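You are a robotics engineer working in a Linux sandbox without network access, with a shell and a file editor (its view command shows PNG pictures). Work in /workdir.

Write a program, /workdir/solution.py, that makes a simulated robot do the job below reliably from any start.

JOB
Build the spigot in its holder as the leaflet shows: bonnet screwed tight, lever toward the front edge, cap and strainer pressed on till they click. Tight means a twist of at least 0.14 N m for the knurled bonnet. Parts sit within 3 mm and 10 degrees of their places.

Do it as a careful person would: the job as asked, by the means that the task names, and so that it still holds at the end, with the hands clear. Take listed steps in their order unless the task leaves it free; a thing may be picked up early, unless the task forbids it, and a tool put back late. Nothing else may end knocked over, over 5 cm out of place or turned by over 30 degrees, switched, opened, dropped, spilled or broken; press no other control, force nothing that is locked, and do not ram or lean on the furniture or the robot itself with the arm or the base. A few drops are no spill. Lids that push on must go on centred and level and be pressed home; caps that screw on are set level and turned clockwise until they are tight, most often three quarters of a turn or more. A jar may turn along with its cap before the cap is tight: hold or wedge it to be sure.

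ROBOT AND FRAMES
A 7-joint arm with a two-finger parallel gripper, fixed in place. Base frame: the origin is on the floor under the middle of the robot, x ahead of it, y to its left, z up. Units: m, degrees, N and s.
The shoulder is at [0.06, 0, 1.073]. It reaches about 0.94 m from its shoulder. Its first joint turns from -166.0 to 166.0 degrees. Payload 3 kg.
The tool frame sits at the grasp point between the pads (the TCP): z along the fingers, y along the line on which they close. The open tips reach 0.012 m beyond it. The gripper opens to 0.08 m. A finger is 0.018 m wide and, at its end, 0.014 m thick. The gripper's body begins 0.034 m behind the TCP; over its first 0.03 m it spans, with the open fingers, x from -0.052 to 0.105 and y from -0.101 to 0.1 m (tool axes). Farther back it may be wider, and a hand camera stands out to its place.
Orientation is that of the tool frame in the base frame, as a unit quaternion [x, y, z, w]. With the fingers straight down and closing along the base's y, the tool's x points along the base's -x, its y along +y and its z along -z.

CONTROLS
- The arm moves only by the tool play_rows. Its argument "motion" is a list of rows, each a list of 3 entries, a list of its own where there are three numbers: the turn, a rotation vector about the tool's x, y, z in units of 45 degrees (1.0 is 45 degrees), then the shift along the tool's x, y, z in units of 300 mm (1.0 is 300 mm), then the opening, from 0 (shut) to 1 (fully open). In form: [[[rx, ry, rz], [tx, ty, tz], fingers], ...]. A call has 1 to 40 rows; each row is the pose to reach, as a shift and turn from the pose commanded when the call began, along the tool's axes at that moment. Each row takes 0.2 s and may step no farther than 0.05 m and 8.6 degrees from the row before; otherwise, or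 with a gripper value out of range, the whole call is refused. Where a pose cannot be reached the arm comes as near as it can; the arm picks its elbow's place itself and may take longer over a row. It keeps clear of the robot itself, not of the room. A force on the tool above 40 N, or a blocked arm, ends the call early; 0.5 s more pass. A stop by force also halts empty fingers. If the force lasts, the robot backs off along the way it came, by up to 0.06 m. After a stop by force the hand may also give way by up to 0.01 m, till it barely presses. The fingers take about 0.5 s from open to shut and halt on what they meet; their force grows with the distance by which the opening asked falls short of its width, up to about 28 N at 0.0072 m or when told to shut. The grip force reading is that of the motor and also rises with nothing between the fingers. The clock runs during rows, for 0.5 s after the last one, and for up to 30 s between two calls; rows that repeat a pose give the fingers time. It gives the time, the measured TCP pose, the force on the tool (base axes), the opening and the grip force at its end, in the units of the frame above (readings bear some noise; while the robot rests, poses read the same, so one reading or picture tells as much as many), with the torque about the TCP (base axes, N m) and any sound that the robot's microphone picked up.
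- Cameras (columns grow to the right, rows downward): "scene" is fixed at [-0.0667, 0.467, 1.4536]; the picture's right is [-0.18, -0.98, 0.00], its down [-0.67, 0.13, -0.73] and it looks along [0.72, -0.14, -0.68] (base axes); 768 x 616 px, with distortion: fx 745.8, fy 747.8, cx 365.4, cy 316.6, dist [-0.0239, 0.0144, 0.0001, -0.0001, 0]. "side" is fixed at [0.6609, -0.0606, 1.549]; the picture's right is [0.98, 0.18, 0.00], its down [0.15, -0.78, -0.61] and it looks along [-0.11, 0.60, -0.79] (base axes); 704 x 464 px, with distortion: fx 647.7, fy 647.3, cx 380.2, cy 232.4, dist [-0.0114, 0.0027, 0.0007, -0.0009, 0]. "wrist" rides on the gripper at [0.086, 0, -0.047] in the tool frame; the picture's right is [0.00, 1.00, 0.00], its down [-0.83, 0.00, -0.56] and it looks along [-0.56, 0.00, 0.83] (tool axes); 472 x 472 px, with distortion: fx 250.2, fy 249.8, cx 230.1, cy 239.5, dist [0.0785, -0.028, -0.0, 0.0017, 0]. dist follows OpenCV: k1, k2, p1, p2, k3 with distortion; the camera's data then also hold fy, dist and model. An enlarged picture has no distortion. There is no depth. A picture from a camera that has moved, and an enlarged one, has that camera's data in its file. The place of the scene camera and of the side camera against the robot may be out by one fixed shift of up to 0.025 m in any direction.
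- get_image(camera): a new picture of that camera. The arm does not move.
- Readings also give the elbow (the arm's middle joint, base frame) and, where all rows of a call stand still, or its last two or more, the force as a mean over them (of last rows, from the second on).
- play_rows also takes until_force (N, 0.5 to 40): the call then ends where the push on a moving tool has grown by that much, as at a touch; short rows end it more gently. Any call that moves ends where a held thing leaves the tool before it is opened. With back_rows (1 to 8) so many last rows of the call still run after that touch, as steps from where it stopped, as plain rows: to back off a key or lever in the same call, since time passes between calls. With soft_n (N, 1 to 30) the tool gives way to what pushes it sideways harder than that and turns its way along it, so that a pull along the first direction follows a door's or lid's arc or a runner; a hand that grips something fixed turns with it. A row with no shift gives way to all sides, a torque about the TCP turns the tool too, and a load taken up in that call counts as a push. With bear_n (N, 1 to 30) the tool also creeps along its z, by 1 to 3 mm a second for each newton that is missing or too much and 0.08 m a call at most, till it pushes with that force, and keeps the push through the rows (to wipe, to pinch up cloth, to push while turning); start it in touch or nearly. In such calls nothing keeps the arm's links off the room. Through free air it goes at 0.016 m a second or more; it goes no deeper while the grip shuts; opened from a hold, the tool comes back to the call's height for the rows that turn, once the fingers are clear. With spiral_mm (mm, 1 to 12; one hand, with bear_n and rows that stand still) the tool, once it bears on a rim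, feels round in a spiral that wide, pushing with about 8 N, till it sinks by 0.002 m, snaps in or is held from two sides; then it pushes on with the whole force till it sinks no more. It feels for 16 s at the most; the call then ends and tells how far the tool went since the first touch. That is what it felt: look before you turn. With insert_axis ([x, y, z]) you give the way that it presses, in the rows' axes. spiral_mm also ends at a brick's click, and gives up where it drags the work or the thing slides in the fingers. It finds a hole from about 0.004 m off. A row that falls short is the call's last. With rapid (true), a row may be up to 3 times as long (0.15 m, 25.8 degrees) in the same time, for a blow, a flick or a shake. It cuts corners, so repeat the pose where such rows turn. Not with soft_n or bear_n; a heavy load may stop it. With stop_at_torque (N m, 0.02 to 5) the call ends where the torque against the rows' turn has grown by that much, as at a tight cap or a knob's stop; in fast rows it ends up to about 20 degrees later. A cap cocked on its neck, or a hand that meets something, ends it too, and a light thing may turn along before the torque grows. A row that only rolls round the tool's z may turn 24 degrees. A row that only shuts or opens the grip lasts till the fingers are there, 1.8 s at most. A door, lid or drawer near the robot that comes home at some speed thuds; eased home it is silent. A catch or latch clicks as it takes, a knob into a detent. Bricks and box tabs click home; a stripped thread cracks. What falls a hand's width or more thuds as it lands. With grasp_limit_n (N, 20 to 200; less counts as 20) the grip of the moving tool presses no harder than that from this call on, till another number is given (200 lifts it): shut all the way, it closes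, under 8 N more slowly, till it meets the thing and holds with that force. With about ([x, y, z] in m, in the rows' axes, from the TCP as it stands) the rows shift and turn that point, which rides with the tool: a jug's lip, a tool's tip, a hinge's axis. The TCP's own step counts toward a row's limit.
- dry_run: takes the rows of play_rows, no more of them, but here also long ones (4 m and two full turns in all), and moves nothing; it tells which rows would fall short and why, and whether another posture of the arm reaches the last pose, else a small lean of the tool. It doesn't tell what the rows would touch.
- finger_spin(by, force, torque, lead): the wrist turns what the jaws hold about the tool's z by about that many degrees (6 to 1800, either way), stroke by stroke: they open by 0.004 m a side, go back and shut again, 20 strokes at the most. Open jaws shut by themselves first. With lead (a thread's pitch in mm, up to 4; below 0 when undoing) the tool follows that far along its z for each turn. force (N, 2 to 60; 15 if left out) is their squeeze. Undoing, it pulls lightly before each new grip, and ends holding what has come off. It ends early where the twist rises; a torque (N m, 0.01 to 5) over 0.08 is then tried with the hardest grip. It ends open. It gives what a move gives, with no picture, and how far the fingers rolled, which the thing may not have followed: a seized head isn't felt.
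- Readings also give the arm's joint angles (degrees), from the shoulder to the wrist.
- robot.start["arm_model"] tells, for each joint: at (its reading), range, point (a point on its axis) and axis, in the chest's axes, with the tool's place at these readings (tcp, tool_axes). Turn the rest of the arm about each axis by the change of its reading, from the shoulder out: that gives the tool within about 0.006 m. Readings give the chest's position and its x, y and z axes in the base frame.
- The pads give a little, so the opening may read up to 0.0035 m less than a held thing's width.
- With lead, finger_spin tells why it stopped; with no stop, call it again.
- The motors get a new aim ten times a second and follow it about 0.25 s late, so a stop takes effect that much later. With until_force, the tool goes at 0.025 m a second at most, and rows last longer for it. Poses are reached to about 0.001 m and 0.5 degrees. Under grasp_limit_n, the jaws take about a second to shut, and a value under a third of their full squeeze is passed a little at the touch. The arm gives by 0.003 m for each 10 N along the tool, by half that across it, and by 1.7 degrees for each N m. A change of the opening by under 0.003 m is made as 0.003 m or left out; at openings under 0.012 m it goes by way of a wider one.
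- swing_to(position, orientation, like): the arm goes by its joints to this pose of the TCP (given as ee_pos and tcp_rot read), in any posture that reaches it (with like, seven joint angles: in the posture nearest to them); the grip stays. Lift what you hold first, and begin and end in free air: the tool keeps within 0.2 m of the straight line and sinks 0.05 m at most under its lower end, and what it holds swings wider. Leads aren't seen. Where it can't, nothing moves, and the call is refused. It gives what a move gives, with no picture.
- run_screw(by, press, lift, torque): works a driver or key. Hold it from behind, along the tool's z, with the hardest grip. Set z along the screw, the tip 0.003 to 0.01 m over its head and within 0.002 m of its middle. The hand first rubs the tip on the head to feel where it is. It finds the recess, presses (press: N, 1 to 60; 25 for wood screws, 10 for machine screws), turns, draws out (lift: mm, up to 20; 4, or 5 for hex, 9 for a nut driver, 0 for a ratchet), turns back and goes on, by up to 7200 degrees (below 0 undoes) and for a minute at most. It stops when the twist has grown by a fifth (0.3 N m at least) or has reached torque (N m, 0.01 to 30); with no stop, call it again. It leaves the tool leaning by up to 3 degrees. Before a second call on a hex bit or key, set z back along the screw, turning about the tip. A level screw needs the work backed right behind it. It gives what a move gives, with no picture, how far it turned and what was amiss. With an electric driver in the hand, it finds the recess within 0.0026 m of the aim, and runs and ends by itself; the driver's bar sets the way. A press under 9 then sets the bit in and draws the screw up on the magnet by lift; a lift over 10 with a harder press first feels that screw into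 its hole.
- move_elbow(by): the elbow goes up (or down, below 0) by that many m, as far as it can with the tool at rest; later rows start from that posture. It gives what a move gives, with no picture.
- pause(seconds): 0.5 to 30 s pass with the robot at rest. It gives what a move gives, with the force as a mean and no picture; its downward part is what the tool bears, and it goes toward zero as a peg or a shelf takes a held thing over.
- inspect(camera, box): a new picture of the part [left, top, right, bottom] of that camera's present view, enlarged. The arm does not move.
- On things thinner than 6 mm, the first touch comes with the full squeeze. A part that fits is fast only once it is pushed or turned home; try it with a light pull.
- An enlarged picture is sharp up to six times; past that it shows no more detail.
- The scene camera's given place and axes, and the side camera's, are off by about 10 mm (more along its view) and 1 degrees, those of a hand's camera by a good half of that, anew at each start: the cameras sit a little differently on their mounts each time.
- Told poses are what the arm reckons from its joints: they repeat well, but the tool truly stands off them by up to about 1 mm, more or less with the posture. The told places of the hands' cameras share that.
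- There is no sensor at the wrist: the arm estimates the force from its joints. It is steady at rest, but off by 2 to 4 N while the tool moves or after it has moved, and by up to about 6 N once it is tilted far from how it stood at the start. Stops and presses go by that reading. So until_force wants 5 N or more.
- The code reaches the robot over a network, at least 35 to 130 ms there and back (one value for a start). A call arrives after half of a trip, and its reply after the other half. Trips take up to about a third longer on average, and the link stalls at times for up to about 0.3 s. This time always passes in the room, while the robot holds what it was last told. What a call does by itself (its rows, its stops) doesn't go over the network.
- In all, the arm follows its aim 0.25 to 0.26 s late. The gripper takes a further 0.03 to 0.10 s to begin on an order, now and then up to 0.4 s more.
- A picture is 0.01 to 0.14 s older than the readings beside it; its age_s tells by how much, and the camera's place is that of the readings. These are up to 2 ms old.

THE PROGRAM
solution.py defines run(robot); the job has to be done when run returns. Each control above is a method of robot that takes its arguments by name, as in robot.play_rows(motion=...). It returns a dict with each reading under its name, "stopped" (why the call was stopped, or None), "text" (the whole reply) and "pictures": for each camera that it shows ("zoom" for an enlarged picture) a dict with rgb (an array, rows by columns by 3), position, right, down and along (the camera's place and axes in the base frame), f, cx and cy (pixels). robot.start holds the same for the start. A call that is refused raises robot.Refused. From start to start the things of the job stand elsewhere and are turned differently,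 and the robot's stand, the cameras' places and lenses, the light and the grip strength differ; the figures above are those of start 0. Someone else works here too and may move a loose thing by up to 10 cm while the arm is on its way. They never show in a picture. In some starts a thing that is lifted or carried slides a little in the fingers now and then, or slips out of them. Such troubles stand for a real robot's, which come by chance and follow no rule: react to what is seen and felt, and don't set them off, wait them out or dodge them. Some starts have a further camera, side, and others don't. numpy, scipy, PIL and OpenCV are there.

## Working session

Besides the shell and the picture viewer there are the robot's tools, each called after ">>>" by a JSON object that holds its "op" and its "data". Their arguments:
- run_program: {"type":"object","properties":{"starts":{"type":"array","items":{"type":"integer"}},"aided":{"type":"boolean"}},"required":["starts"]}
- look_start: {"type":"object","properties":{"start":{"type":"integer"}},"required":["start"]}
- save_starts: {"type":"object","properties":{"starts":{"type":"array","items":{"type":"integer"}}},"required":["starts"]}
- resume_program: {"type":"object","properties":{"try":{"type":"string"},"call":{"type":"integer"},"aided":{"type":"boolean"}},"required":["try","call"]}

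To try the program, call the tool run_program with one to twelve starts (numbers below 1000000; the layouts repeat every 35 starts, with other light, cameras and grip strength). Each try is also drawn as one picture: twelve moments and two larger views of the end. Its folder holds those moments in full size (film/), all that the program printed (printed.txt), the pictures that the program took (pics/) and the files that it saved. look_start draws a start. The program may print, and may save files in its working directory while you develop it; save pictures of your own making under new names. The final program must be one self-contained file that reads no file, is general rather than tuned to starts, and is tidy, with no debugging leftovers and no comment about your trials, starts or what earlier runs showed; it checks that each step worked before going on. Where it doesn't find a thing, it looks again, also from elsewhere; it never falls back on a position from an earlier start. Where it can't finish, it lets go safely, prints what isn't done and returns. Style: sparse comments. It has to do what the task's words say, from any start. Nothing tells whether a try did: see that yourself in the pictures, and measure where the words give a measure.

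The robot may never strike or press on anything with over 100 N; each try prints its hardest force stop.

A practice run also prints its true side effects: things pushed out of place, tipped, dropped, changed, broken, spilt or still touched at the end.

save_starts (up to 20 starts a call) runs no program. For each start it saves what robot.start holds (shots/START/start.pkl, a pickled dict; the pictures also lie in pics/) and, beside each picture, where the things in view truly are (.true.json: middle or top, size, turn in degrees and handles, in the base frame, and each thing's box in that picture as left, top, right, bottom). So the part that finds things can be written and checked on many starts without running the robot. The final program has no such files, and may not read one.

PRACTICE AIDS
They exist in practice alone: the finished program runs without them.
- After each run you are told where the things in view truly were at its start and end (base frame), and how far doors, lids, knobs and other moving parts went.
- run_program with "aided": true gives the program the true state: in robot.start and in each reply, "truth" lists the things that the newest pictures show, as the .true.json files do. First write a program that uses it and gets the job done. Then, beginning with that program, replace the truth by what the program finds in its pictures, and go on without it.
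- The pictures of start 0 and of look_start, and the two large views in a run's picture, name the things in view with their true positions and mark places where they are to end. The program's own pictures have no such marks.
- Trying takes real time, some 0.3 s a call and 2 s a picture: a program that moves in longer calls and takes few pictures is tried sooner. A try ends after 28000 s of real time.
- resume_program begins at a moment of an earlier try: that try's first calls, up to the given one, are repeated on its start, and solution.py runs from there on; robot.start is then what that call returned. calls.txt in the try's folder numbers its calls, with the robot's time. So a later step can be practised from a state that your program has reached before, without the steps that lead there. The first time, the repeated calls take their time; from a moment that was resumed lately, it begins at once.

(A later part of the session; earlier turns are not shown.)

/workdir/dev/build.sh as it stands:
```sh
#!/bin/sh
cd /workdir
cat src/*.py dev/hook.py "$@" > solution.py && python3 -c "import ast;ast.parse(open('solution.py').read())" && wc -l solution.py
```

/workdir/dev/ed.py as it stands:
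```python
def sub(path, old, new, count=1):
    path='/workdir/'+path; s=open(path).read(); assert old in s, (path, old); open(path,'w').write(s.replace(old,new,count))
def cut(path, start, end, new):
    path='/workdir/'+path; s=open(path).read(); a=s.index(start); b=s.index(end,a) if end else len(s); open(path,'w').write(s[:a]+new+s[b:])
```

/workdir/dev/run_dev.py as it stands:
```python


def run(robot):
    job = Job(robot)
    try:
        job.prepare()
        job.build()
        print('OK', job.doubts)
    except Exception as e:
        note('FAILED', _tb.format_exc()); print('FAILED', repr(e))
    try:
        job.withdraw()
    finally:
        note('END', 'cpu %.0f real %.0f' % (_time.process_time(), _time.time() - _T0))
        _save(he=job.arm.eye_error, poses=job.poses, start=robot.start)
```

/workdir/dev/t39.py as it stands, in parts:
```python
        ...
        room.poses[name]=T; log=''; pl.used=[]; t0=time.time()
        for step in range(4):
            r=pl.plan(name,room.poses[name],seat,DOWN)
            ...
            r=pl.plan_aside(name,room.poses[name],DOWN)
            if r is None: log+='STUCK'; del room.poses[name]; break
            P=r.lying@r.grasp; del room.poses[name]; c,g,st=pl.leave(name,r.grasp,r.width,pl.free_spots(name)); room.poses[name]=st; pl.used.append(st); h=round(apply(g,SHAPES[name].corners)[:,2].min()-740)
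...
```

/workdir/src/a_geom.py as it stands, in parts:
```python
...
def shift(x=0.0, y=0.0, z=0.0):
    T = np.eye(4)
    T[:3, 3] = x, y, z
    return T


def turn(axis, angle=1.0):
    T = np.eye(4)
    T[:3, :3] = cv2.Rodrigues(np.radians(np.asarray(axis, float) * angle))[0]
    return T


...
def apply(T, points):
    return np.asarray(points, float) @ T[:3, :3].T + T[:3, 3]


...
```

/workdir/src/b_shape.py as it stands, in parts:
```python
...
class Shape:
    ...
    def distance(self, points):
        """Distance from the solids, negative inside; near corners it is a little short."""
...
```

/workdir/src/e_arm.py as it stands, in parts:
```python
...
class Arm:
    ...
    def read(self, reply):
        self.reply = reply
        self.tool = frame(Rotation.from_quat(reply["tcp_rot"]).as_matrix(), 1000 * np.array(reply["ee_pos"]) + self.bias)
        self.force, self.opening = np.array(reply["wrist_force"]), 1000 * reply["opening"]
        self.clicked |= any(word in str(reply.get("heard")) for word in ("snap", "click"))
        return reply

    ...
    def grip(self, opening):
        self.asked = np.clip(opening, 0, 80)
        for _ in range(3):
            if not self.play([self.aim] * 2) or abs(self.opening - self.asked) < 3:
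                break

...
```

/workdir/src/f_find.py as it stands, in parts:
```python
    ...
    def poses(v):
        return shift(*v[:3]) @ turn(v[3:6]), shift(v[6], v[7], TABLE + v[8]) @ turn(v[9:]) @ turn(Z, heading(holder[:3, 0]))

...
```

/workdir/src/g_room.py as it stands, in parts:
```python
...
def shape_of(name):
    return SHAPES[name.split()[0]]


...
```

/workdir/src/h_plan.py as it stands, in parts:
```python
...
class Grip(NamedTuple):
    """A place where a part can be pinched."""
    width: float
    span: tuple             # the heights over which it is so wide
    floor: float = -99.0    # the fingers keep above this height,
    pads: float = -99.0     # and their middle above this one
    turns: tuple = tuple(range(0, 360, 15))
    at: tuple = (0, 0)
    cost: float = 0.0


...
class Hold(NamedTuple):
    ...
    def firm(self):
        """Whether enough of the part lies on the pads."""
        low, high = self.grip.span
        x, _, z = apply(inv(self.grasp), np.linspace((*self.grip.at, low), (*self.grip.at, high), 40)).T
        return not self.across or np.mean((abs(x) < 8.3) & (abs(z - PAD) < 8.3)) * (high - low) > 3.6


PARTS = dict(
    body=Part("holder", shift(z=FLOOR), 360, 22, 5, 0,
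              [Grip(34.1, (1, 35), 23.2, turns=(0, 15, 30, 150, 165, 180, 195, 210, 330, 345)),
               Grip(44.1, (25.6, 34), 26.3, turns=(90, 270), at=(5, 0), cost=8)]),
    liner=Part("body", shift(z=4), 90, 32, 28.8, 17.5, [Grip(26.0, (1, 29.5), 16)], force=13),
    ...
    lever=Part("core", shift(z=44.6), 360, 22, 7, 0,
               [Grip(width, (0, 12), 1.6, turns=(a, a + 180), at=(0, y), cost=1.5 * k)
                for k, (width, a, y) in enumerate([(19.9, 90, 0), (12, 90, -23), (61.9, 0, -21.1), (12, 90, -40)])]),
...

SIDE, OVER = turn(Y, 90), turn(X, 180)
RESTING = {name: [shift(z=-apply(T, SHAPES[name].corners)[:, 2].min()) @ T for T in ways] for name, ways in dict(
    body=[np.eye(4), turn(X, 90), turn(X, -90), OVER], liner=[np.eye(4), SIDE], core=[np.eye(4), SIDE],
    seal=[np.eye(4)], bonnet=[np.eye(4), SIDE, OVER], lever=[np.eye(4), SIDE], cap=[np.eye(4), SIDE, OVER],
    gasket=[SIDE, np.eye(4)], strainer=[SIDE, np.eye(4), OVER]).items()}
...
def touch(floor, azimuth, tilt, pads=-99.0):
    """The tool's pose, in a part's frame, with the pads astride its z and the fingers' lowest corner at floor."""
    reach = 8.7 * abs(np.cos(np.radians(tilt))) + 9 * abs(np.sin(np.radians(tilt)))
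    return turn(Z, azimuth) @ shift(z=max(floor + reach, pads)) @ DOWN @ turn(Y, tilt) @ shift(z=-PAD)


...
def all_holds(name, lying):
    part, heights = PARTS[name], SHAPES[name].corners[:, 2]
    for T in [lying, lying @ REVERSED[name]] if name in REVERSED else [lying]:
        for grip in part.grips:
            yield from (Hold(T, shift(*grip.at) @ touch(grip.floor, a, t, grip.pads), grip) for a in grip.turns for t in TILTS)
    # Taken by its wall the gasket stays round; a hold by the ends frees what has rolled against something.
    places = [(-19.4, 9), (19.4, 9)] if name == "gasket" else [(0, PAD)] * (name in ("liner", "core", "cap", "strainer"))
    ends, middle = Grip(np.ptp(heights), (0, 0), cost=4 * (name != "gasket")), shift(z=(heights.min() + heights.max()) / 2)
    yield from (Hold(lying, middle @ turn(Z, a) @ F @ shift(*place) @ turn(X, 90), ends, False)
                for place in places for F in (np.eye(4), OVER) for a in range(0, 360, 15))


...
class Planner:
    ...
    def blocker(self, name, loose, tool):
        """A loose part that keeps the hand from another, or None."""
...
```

View /workdir/v/m1.png

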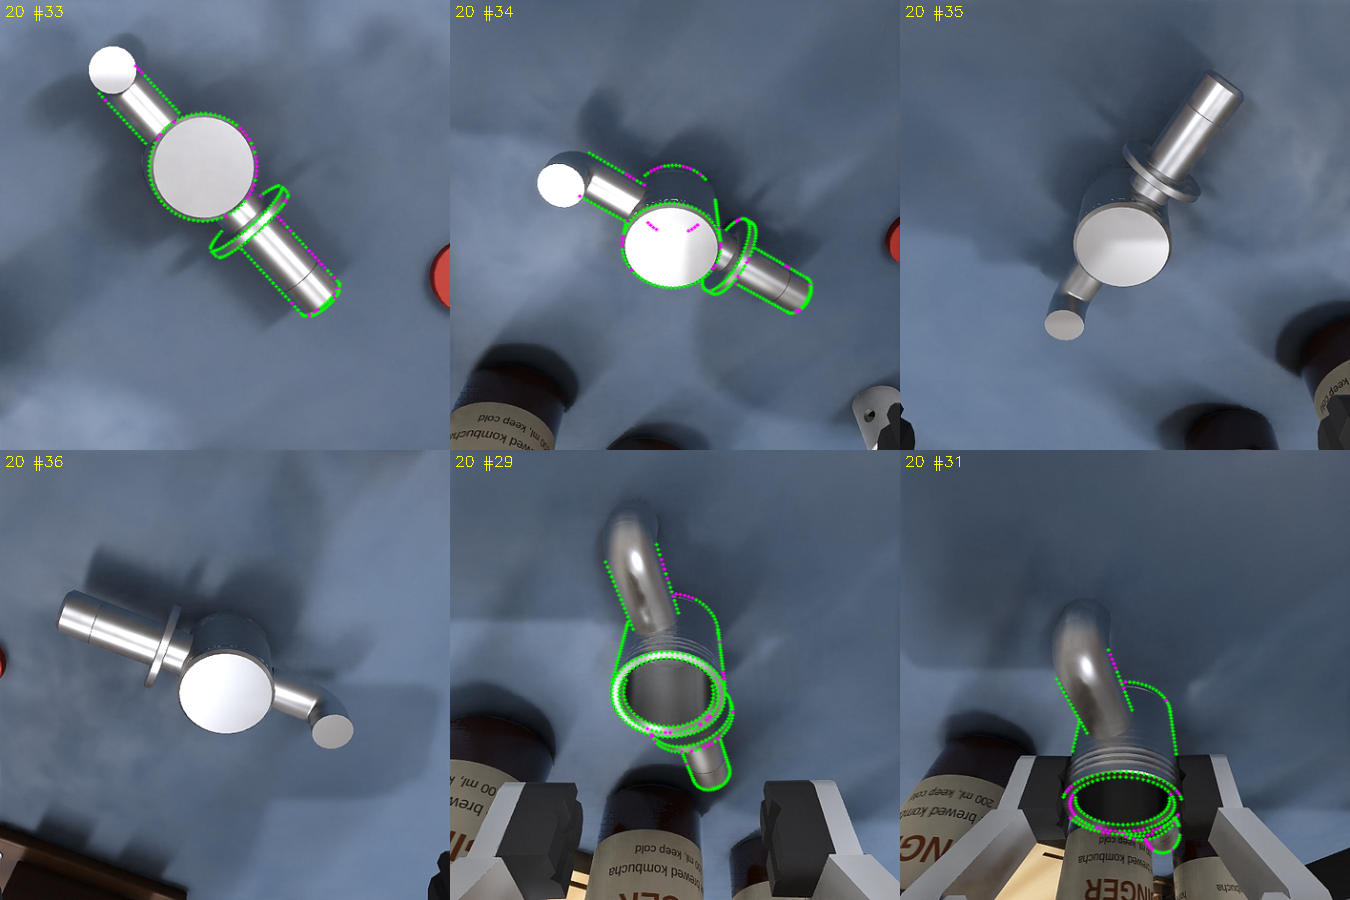

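```bash
cd /workdir; cp -r src /tmp/src_059; cat > /tmp/e1.py <<'EOF'
exec(open('dev/ed.py').read())
p='src/h_plan.py'
sub(p,'''    at: tuple = (0, 0)
    cost: float = 0.0
''','''    at: np.ndarray = np.eye(4)      # the frame, in the part's, for which all this holds
    cost: float = 0.0
''')
sub(p,'''apply(inv(self.grasp), np.linspace((*self.grip.at, low), (*self.grip.at, high), 40)).T''','''apply(inv(self.grasp) @ self.grip.at, np.linspace(low * Z, high * Z, 40)).T''')
sub(p,'''               Grip(44.1, (25.6, 34), 26.3, turns=(90, 270), at=(5, 0), cost=8)]),''','''               Grip(44.1, (25.6, 34), 26.3, turns=(90, 270), at=shift(5), cost=8),
               Grip(44.1, (25.6, 34), 26.3, turns=(90, 270), at=shift(6.2, 0, 35.1) @ OVER, cost=10),
               Grip(34.1, (1, 34), 20, turns=(0, 15, 165, 180, 195, 345), at=shift(z=35.1) @ OVER, cost=8),
               Grip(16.0, (30, 60), pads=42, at=SHANK, cost=14)]),''')
sub(p,"at=(0, y), cost=1.5 * k)","at=shift(y=y), cost=1.5 * k)")
sub(p,"shift(*grip.at) @ touch(","grip.at @ touch(")
sub(p,'''SIDE, OVER = turn(Y, 90), turn(X, 180)
RESTING''','''RESTING''')
sub(p,'''PARTS = dict(
''','''SIDE, OVER = turn(Y, 90), turn(X, 180)
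PARTS = dict(
''')
EOF
python3 /tmp/e1.py; cat dev/t7.py | head -30; cat dev/lib.py | head -20; for w in 3 1 2; do OMP_NUM_THREADS=1 timeout 170 python3 dev/t39.py body $w 20 3; done
```

```text
exec(open('dev/lib.py').read()); exec(open('dev/truth.py').read())
import json
def note(*a): pass
def layout(s):
    things={}
    for f in glob.glob(f'shots/{s}/pics/*.true.json'):
        for t in json.load(open(f))['things']: things[t['name']+(str(t['yaw']) if 'bottle' in t['name'] else '')]=t
    d=pickle.load(open(f'shots/{s}/start.pkl','rb')); room=Room(Joints(d)); room.poses.update(truth_poses(list(things.values())))
    bs=[t for t in things.values() if 'bottle' in t['name']]
    KN={0:(593.6,473.3,-45),1:(435,556.6,0),4:(771.8,85.4,-45),5:(535.3,503.3,0),7:(384.6,555.4,0),8:(535.7,505,0)}
    if s in KN: H=shift(*KN[s][:2],740)@turn(Z,KN[s][2])
    elif bs:
        yaw=-45 if any(round(t['yaw']) in(-70,-45,-20) for t in bs) else 0; b=bs[0]
        H=shift(b['centre'][0]*1000,b['centre'][1]*1000,740)@turn(Z,yaw)@shift(312,5-85*round((b['yaw']-yaw)/25))
    else:
        pic=d['pictures']['scene']; v=View(pic,told_pose(pic)); rest=room.poses.get('rest',room.poses.get('liner'))
        sp=min(holder_spots(v,room.joints.shoulder),key=lambda p:np.linalg.norm(p-rest[:3,3]))
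        H=search(SHAPES['holder'],[shift(*sp)@turn(Z,a) for a in (0,-45)],[v],(30,30,0),2,(10,10,0,0,0,0))[0]
    room.poses['holder']=H
    for k in(-1,0,1): room.poses[f'bottle {k}']=H@shift(-312,-5+85*k)
    if 'spigot leaflet' in things: L=things['spigot leaflet']; room.poses['leaflet']=shift(L['centre'][0]*1000,L['centre'][1]*1000,740)@turn(Z,L['yaw'])@shift(y=-96)
    if 'stem seal' in things and 'shank gasket' in things:
        g,sl=(np.array(things[k]['centre'])*1000 for k in('shank gasket','stem seal')); room.poses['rest']=shift(g[0],g[1],740)@turn(Z,heading(sl-g)-90)
    if 'rest' in room.poses:
        for n,P in ON_REST.items(): room.poses[n]=room.poses['rest']@P[0]
    return room
if __name__=='__main__':
  for s in map(int,sys.argv[1:]):
    room=layout(s)
    if room is None: print(s,'no bottles'); continue
import glob,os,pickle,sys,time
for _f in sorted(glob.glob('/workdir/src/*.py')): exec(compile(open(_f).read(),_f,'exec'))
from mont import mont
def told(c): return frame(np.array([c['right'],c['down'],c['along']]).T,np.array(c['position'])*1000)
def overlay(view,items,zoom=1):
    im=cv2.resize(view.rgb[:,:,::-1],None,fx=zoom,fy=zoom,interpolation=cv2.INTER_CUBIC).copy()
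    for shape,T in items:
        p,t=visible(shape,T,view)
        if not len(p): continue
        px=max(0.2*view.scale(apply(T,shape.middle)),1.2)
        g=gaps(view,T,p,t,px)[1]
        for a,gg in zip(view.project(apply(T,p)),g):
            cv2.circle(im,tuple(int(round(((x+.5)*zoom-.5)*8)) for x in a),9,(0,255,0) if np.isfinite(gg) else (255,0,255),-1,cv2.LINE_AA,3)
    return im
def logged(run, i):
    d=pickle.load(open(f'/workdir/runs/{run}/log.pkl','rb'))['views'][i]
    v=View(dict(rgb=cv2.imdecode(d['png'],1),f=d['f'],cx=d['centre'][0],cy=d['centre'][1]),d['pose']); v.tool=d['tool']; v.opening=d['opening']; v.truth=d['truth']
    return v
def edge_image(view,zoom=2):
    im=cv2.resize(view.rgb[:,:,::-1],None,fx=zoom,fy=zoom,interpolation=cv2.INTER_CUBIC).copy()
body 3 20 aside(0>0w34 z-1 tip0 h0) aside(29>31w44 z0 tip30 h0) aside(30>41w44 z1 tip19 h1) 0>0w34 6s | aside(25>35w44 z0 tip30 h0) aside(30>41w44 z1 tip19 h1) 0>0w34 4s | aside(40>31w44 z0 tip19 h0) aside(10>61w44 z1 tip19 h0) 0>0w34 4s | aside(34>26w44 z0 tip30 h0) aside(0>0w44 z0 tip0 h0) aside(20>51w44 z1 tip19 h0) 0>0w34 8s
body 3 3 aside(10>61w44 z0 tip19 h0) aside(0>0w44 z0 tip0 h0) aside(38>33w44 z1 tip19 h0) 0>0w34 4s | aside(0>0w34 z-1 tip0 h0) aside(52>29w44 z0 tip9 h0) aside(0>0w44 z0 tip0 h0) aside(38>33w44 z1 tip19 h0) LOOP 5s | aside(4>64w44 z0 tip30 h0) aside(0>0w44 z0 tip0 h0) aside(38>33w44 z1 tip19 h0) 0>0w34 5s | aside(25>35w44 z0 tip30 h0) aside(0>0w44 z0 tip0 h0) aside(38>33w44 z1 tip19 h0) 0>0w34 4s
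body 1 20 aside(25>25w16 z0 tip0 h0) aside(30>51w44 z1 tip9 h0) 0>0w34 6s | aside(0>0w44 z0 tip0 h0) aside(30>41w44 z1 tip19 h1) 0>0w34 2s | aside(0>0w44 z0 tip0 h0) aside(20>51w44 z1 tip19 h0) 0>0w34 3s | aside(0>0w44 z0 tip0 h0) aside(10>61w44 z1 tip19 h0) 0>0w34 3s
body 1 3 aside(10>61w44 z1 tip19 h0) 0>0w34 1s | aside(10>61w44 z1 tip19 h0) 0>0w34 1s | aside(25>25w16 z0 tip0 h0) aside(50>40w44 z1 tip0 h2) 0>0w34 4s | aside(0>0w44 z0 tip0 h0) aside(30>41w44 z1 tip19 h0) 0>0w34 3s
body 2 20 aside(20>20w16 z0 tip0 h0) aside(10>61w44 z1 tip19 h0) 0>0w34 3s | aside(30>41w44 z1 tip19 h1) 0>0w34 2s | aside(20>51w44 z1 tip19 h0) 0>0w34 1s | aside(10>10w44 z0 tip0 h0) aside(10>10w44 z0 tip0 h0) aside(30>41w44 z1 tip19 h1) 0>0w34 5s
body 2 3 aside(30>41w44 z1 tip19 h1) 0>0w34 2s | aside(20>20w16 z0 tip0 h0) aside(10>61w44 z1 tip19 h0) 0>0w34 3s | aside(30>60w44 z1 tip0 h0) 0>0w34 2s | aside(30>41w44 z1 tip19 h0) 0>0w34 1s
```

```bash
cd /workdir; sed -i 's/for step in range(4)/for step in range(6)/' dev/t39.py; export OMP_NUM_THREADS=1; (for a in "liner 1" "core 1" "bonnet 1" "bonnet 2" "lever 1"; do timeout 110 python3 dev/t39.py $a 20 3 31; done > /tmp/a.txt &  for a in "cap 1" "cap 2" "gasket 1" "strainer 1" "strainer 2" "strainer 0"; do timeout 90 python3 dev/t39.py $a 20 3 31; done > /tmp/b.txt; wait); cat /tmp/a.txt /tmp/b.txt | cut -c1-420
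```

```text
liner 1 20 aside(15>0w26 z0 tip0 h0) aside(20>51w26 z1 tip19 h0) 4>4w26 16s | 50>40w26 1s | aside(10>61w26 z1 tip19 h0) 4>4w26 5s | aside(15>0w29 z0 tip0 h0) aside(20>51w26 z1 tip19 h0) 4>4w26 17s
liner 1 3 aside(38>33w26 z1 tip19 h0) 4>4w26 4s | aside(15>0w29 z0 tip0 h0) 45>45w26 14s | aside(20>61w26 z1 tip9 h0) 4>4w26 6s | aside(10>61w26 z1 tip19 h0) 4>4w26 6s
liner 1 31 50>40w26 2s | 50>40w26 2s | aside(20>51w26 z1 tip19 h0) 0>0w26 7s | aside(10>61w26 z1 tip19 h0) 0>0w26 2s
core 1 20 STUCK 4s | STUCK 3s | aside(0>0w10 z0 tip0 h0) 50>40w10 2s | aside(0>0w65 z0 tip0 h0) aside(0>0w10 z0 tip0 h0) aside(0>0w10 z0 tip0 h0) 50>40w10 5s
core 1 3 aside(0>0w10 z0 tip0 h0) aside(20>61w10 z1 tip9 h0) 0>0w10 2s | aside(15>0w10 z0 tip0 h0) aside(20>61w10 z1 tip9 h0) 0>0w10 6s | aside(20>61w10 z1 tip9 h0) 0>0w10 4s | aside(0>0w10 z0 tip0 h0) aside(20>61w10 z1 tip9 h0) 0>0w10 2s
core 1 31 aside(20>20w10 z0 tip0 h0) aside(0>0w10 z0 tip0 h0) aside(38>43w10 z1 tip9 h0) 0>0w10 7s | 50>40w10 1s | aside(20>61w10 z1 tip9 h0) 0>0w10 3s | aside(0>0w10 z0 tip0 h0) aside(20>61w10 z1 tip9 h0) 0>0w10 2s
bonnet 1 20 aside(10>50w42 z1 tip30 h0) 4>4w42 1s | aside(0>0w42 z0 tip0 h0) 45>45w42 5s | 30>60w42 0s | 47>45w42 1s
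bonnet 1 3 33>60w42 0s | aside(25>51w42 z1 tip19 h0) 4>4w42 11s | 47>45w42 2s | aside(0>0w42 z0 tip0 h0) 52>40w42 7s
bonnet 1 31 30>60w42 0s | 38>52w42 1s | aside(25>51w42 z1 tip19 h0) 0>0w42 2s | 30>60w42 0s
bonnet 2 20 aside(45>26w42 z0 tip19 h0) 33>60w42 5s | aside(45>26w42 z0 tip19 h0) 33>60w42 4s | aside(45>26w42 z0 tip19 h0) 30>60w42 3s | aside(15>56w42 z0 tip19 h0) 33>60w42 5s
bonnet 2 3 aside(45>26w42 z0 tip19 h0) 33>60w42 6s | aside(15>56w42 z0 tip19 h0) 33>60w42 8s | aside(45>26w42 z0 tip19 h0) 33>60w42 6s | aside(45>26w42 z0 tip19 h0) 33>60w42 5s
bonnet 2 31 aside(15>56w42 z0 tip19 h0) aside(25>51w42 z1 tip19 h0) 0>0w42 6s | aside(15>56w42 z0 tip19 h0) 33>60w42 5s | aside(15>56w42 z0 tip19 h0) 33>60w42 4s | aside(15>56w42 z0 tip19 h0) 33>60w42 4s
lever 1 20 aside(20>51w62 z1 tip19 h0) 4>4w20 2s | aside(20>51w62 z1 tip19 h0) 4>4w20 1s | 45>45w62 0s | aside(30>30w62 z1 tip30 h0) 4>4w20 1s
lever 1 3 aside(45>26w62 z1 tip19 h0) 4>4w20 1s | aside(45>26w62 z1 tip19 h0) 4>4w20 1s | aside(20>51w62 z1 tip19 h2) 4>4w20 2s | aside(20>51w62 z1 tip19 h0) 4>4w20 1s
lever 1 31 aside(10>50w62 z1 tip30 h0) 0>0w20 1s | aside(20>51w62 z1 tip19 h0) 0>0w20 1s | aside(45>26w62 z1 tip19 h0) 4>4w20 1s | 50>40w62 0s
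cap 1 20 aside(10>61w17 z1 tip19 h12) 4>4w17 2s | 30>60w17 2s | aside(15>0w15 z0 tip0 h0) aside(0>0w17 z0 tip0 h0) aside(0>0w17 z0 tip0 h0) 30>60w17 9s | aside(0>0w17 z0 tip0 h0) 30>60w17 5s
cap 1 3 aside(0>0w17 z0 tip0 h0) 30>60w17 3s | aside(0>0w15 z0 tip0 h0) 30>60w17 7s | aside(0>0w17 z0 tip0 h0) aside(20>51w17 z1 tip19 h0) 4>4w17 3s | aside(0>0w17 z0 tip0 h0) 30>60w17 11s
cap 1 31 STUCK 6s | aside(20>51w17 z1 tip19 h0) 0>0w17 8s | aside(0>0w17 z0 tip0 h0) aside(20>51w17 z1 tip19 h0) 0>0w17 3s | aside(0>0w17 z0 tip0 h0) 30>60w17 6s
cap 2 20 aside(45>26w17 z0 tip19 h1) 30>60w17 4s | aside(45>26w17 z0 tip19 h1) 30>60w17 2s | aside(45>26w17 z0 tip19 h1) 30>60w17 2s | aside(45>26w17 z0 tip19 h1) 30>60w17 2s
cap 2 3 aside(45>26w17 z0 tip19 h1) 30>60w17 3s | aside(45>26w17 z0 tip19 h1) 30>60w17 4s | aside(45>26w17 z0 tip19 h1) 30>60w17 6s | aside(45>26w17 z0 tip19 h1) 30>60w17 6s
cap 2 31 aside(15>45w17 z0 tip30 h0) aside(0>0w17 z0 tip0 h0) 30>60w17 5s | aside(45>26w17 z0 tip19 h1) 30>60w17 3s | aside(45>26w17 z0 tip19 h1) 30>60w17 3s | aside(45>26w17 z0 tip19 h1) 30>60w17 3s
gasket 1 20 aside(10>10w32 z1 tip0 h0) aside(25>65w32 z0 tip0 h16) 0>20w6 34s | aside(25>65w32 z0 tip0 h16) 0>20w6 15s | aside(25>65w32 z0 tip0 h16) 0>20w6 17s | aside(25>65w32 z0 tip0 h16) 0>20w6 19s
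strainer 1 20 52>40w23 3s | 52>40w23 2s | 52>40w23 2s | 52>40w23 3s
strainer 1 3 aside(45>26w23 z0 tip19 h0) 20>21w23 6s | 52>47w23 2s | 52>47w23 2s | aside(45>26w23 z0 tip19 h0) 10>11w23 8s
strainer 1 31 aside(25>46w23 z0 tip19 h0) 20>28w23 6s | aside(45>26w23 z0 tip19 h0) 10>11w23 5s | aside(25>46w23 z0 tip19 h0) 20>28w23 6s | aside(25>46w23 z0 tip19 h0) 20>28w23 6s
strainer 2 20 aside(60>21w23 z0 tip9 h0) 30>30w23 11s | aside(60>21w23 z0 tip9 h0) 30>30w23 17s | aside(60>21w23 z0 tip9 h0) 20>28w23 16s | aside(30>41w23 z0 tip19 h0) 10>11w23 14s
strainer 0 20 10>11w23 5s | 20>28w23 6s | 15>5w23 3s | aside(0>0w23 z0 tip0 h0) 20>28w23 11s
strainer 0 3 20>28w23 4s | 15>5w23 5s | 10>11w23 4s | 10>22w23 7s
strainer 0 31 10>11w23 4s | 10>11w23 5s | aside(0>0w23 z0 tip0 h0) 20>28w23 9s | 10>11w23 2s
```

```bash
cd /workdir; python3 - <<'EOF'
s=open('dev/t39.py').read()
s=s.replace("log+='STUCK'; del room.poses[name]; break","log+='STUCK(%s reach %.0f near %s blocker %s)'%((inv(room.poses['holder'])@room.poses[name])[:2,3].round(), norm((room.poses[name][:3,3]-room.joints.shoulder)[:2]), [(n,round(float(shape_of(n).distance(apply(inv(P),room.poses[name][:3,3][None]))[0]))) for n,P in room.poses.items() if n!=name and shape_of(n).distance(apply(inv(P),room.poses[name][:3,3][None]))[0]<70], pl.blocker(name,[n for n in list(PARTS)[list(PARTS).index(name)+1:] if n in room.poses],DOWN)); del room.poses[name]; break")
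open('dev/t39.py','w').write(s)
EOF
export OMP_NUM_THREADS=1; (timeout 280 python3 dev/t39.py core 1 20 4 17 25 > /tmp/a.txt & timeout 280 python3 dev/t39.py cap 1 20 3 31 22 > /tmp/b.txt; wait); cat /tmp/a.txt /tmp/b.txt | tr '|' '\n' | grep -E "STUCK|LOOP"
```

```text
core 1 20 STUCK([140. -86.] reach 697 near [('lever', 27), ('cap', 28)] blocker lever) 5s 
 STUCK([-210.   33.] reach 611 near [] blocker None) 16s 
 STUCK([54. 56.] reach 787 near [('body', 54), ('liner', 64), ('strainer', 58), ('holder', 22), ('rest', 50)] blocker None) 7s
cap 1 31 STUCK([145.  26.] reach 837 near [('gasket', 58), ('strainer', 44), ('rest', 37)] blocker gasket) 10s 
```

```bash
cd /workdir; dev/build.sh dev/run_dev.py; cat dev/sum.sh
```

```text
2218 solution.py
#!/bin/bash
for d in /workdir/runs/$1_start*; do echo "== $(basename $d)"; grep -E "AGAIN|FAILED|hemmed|END|heard|body off|lever yaw|set down|no route|passed its limit|blocked" $d/notes.txt | cut -c1-${W:-110}; done
```

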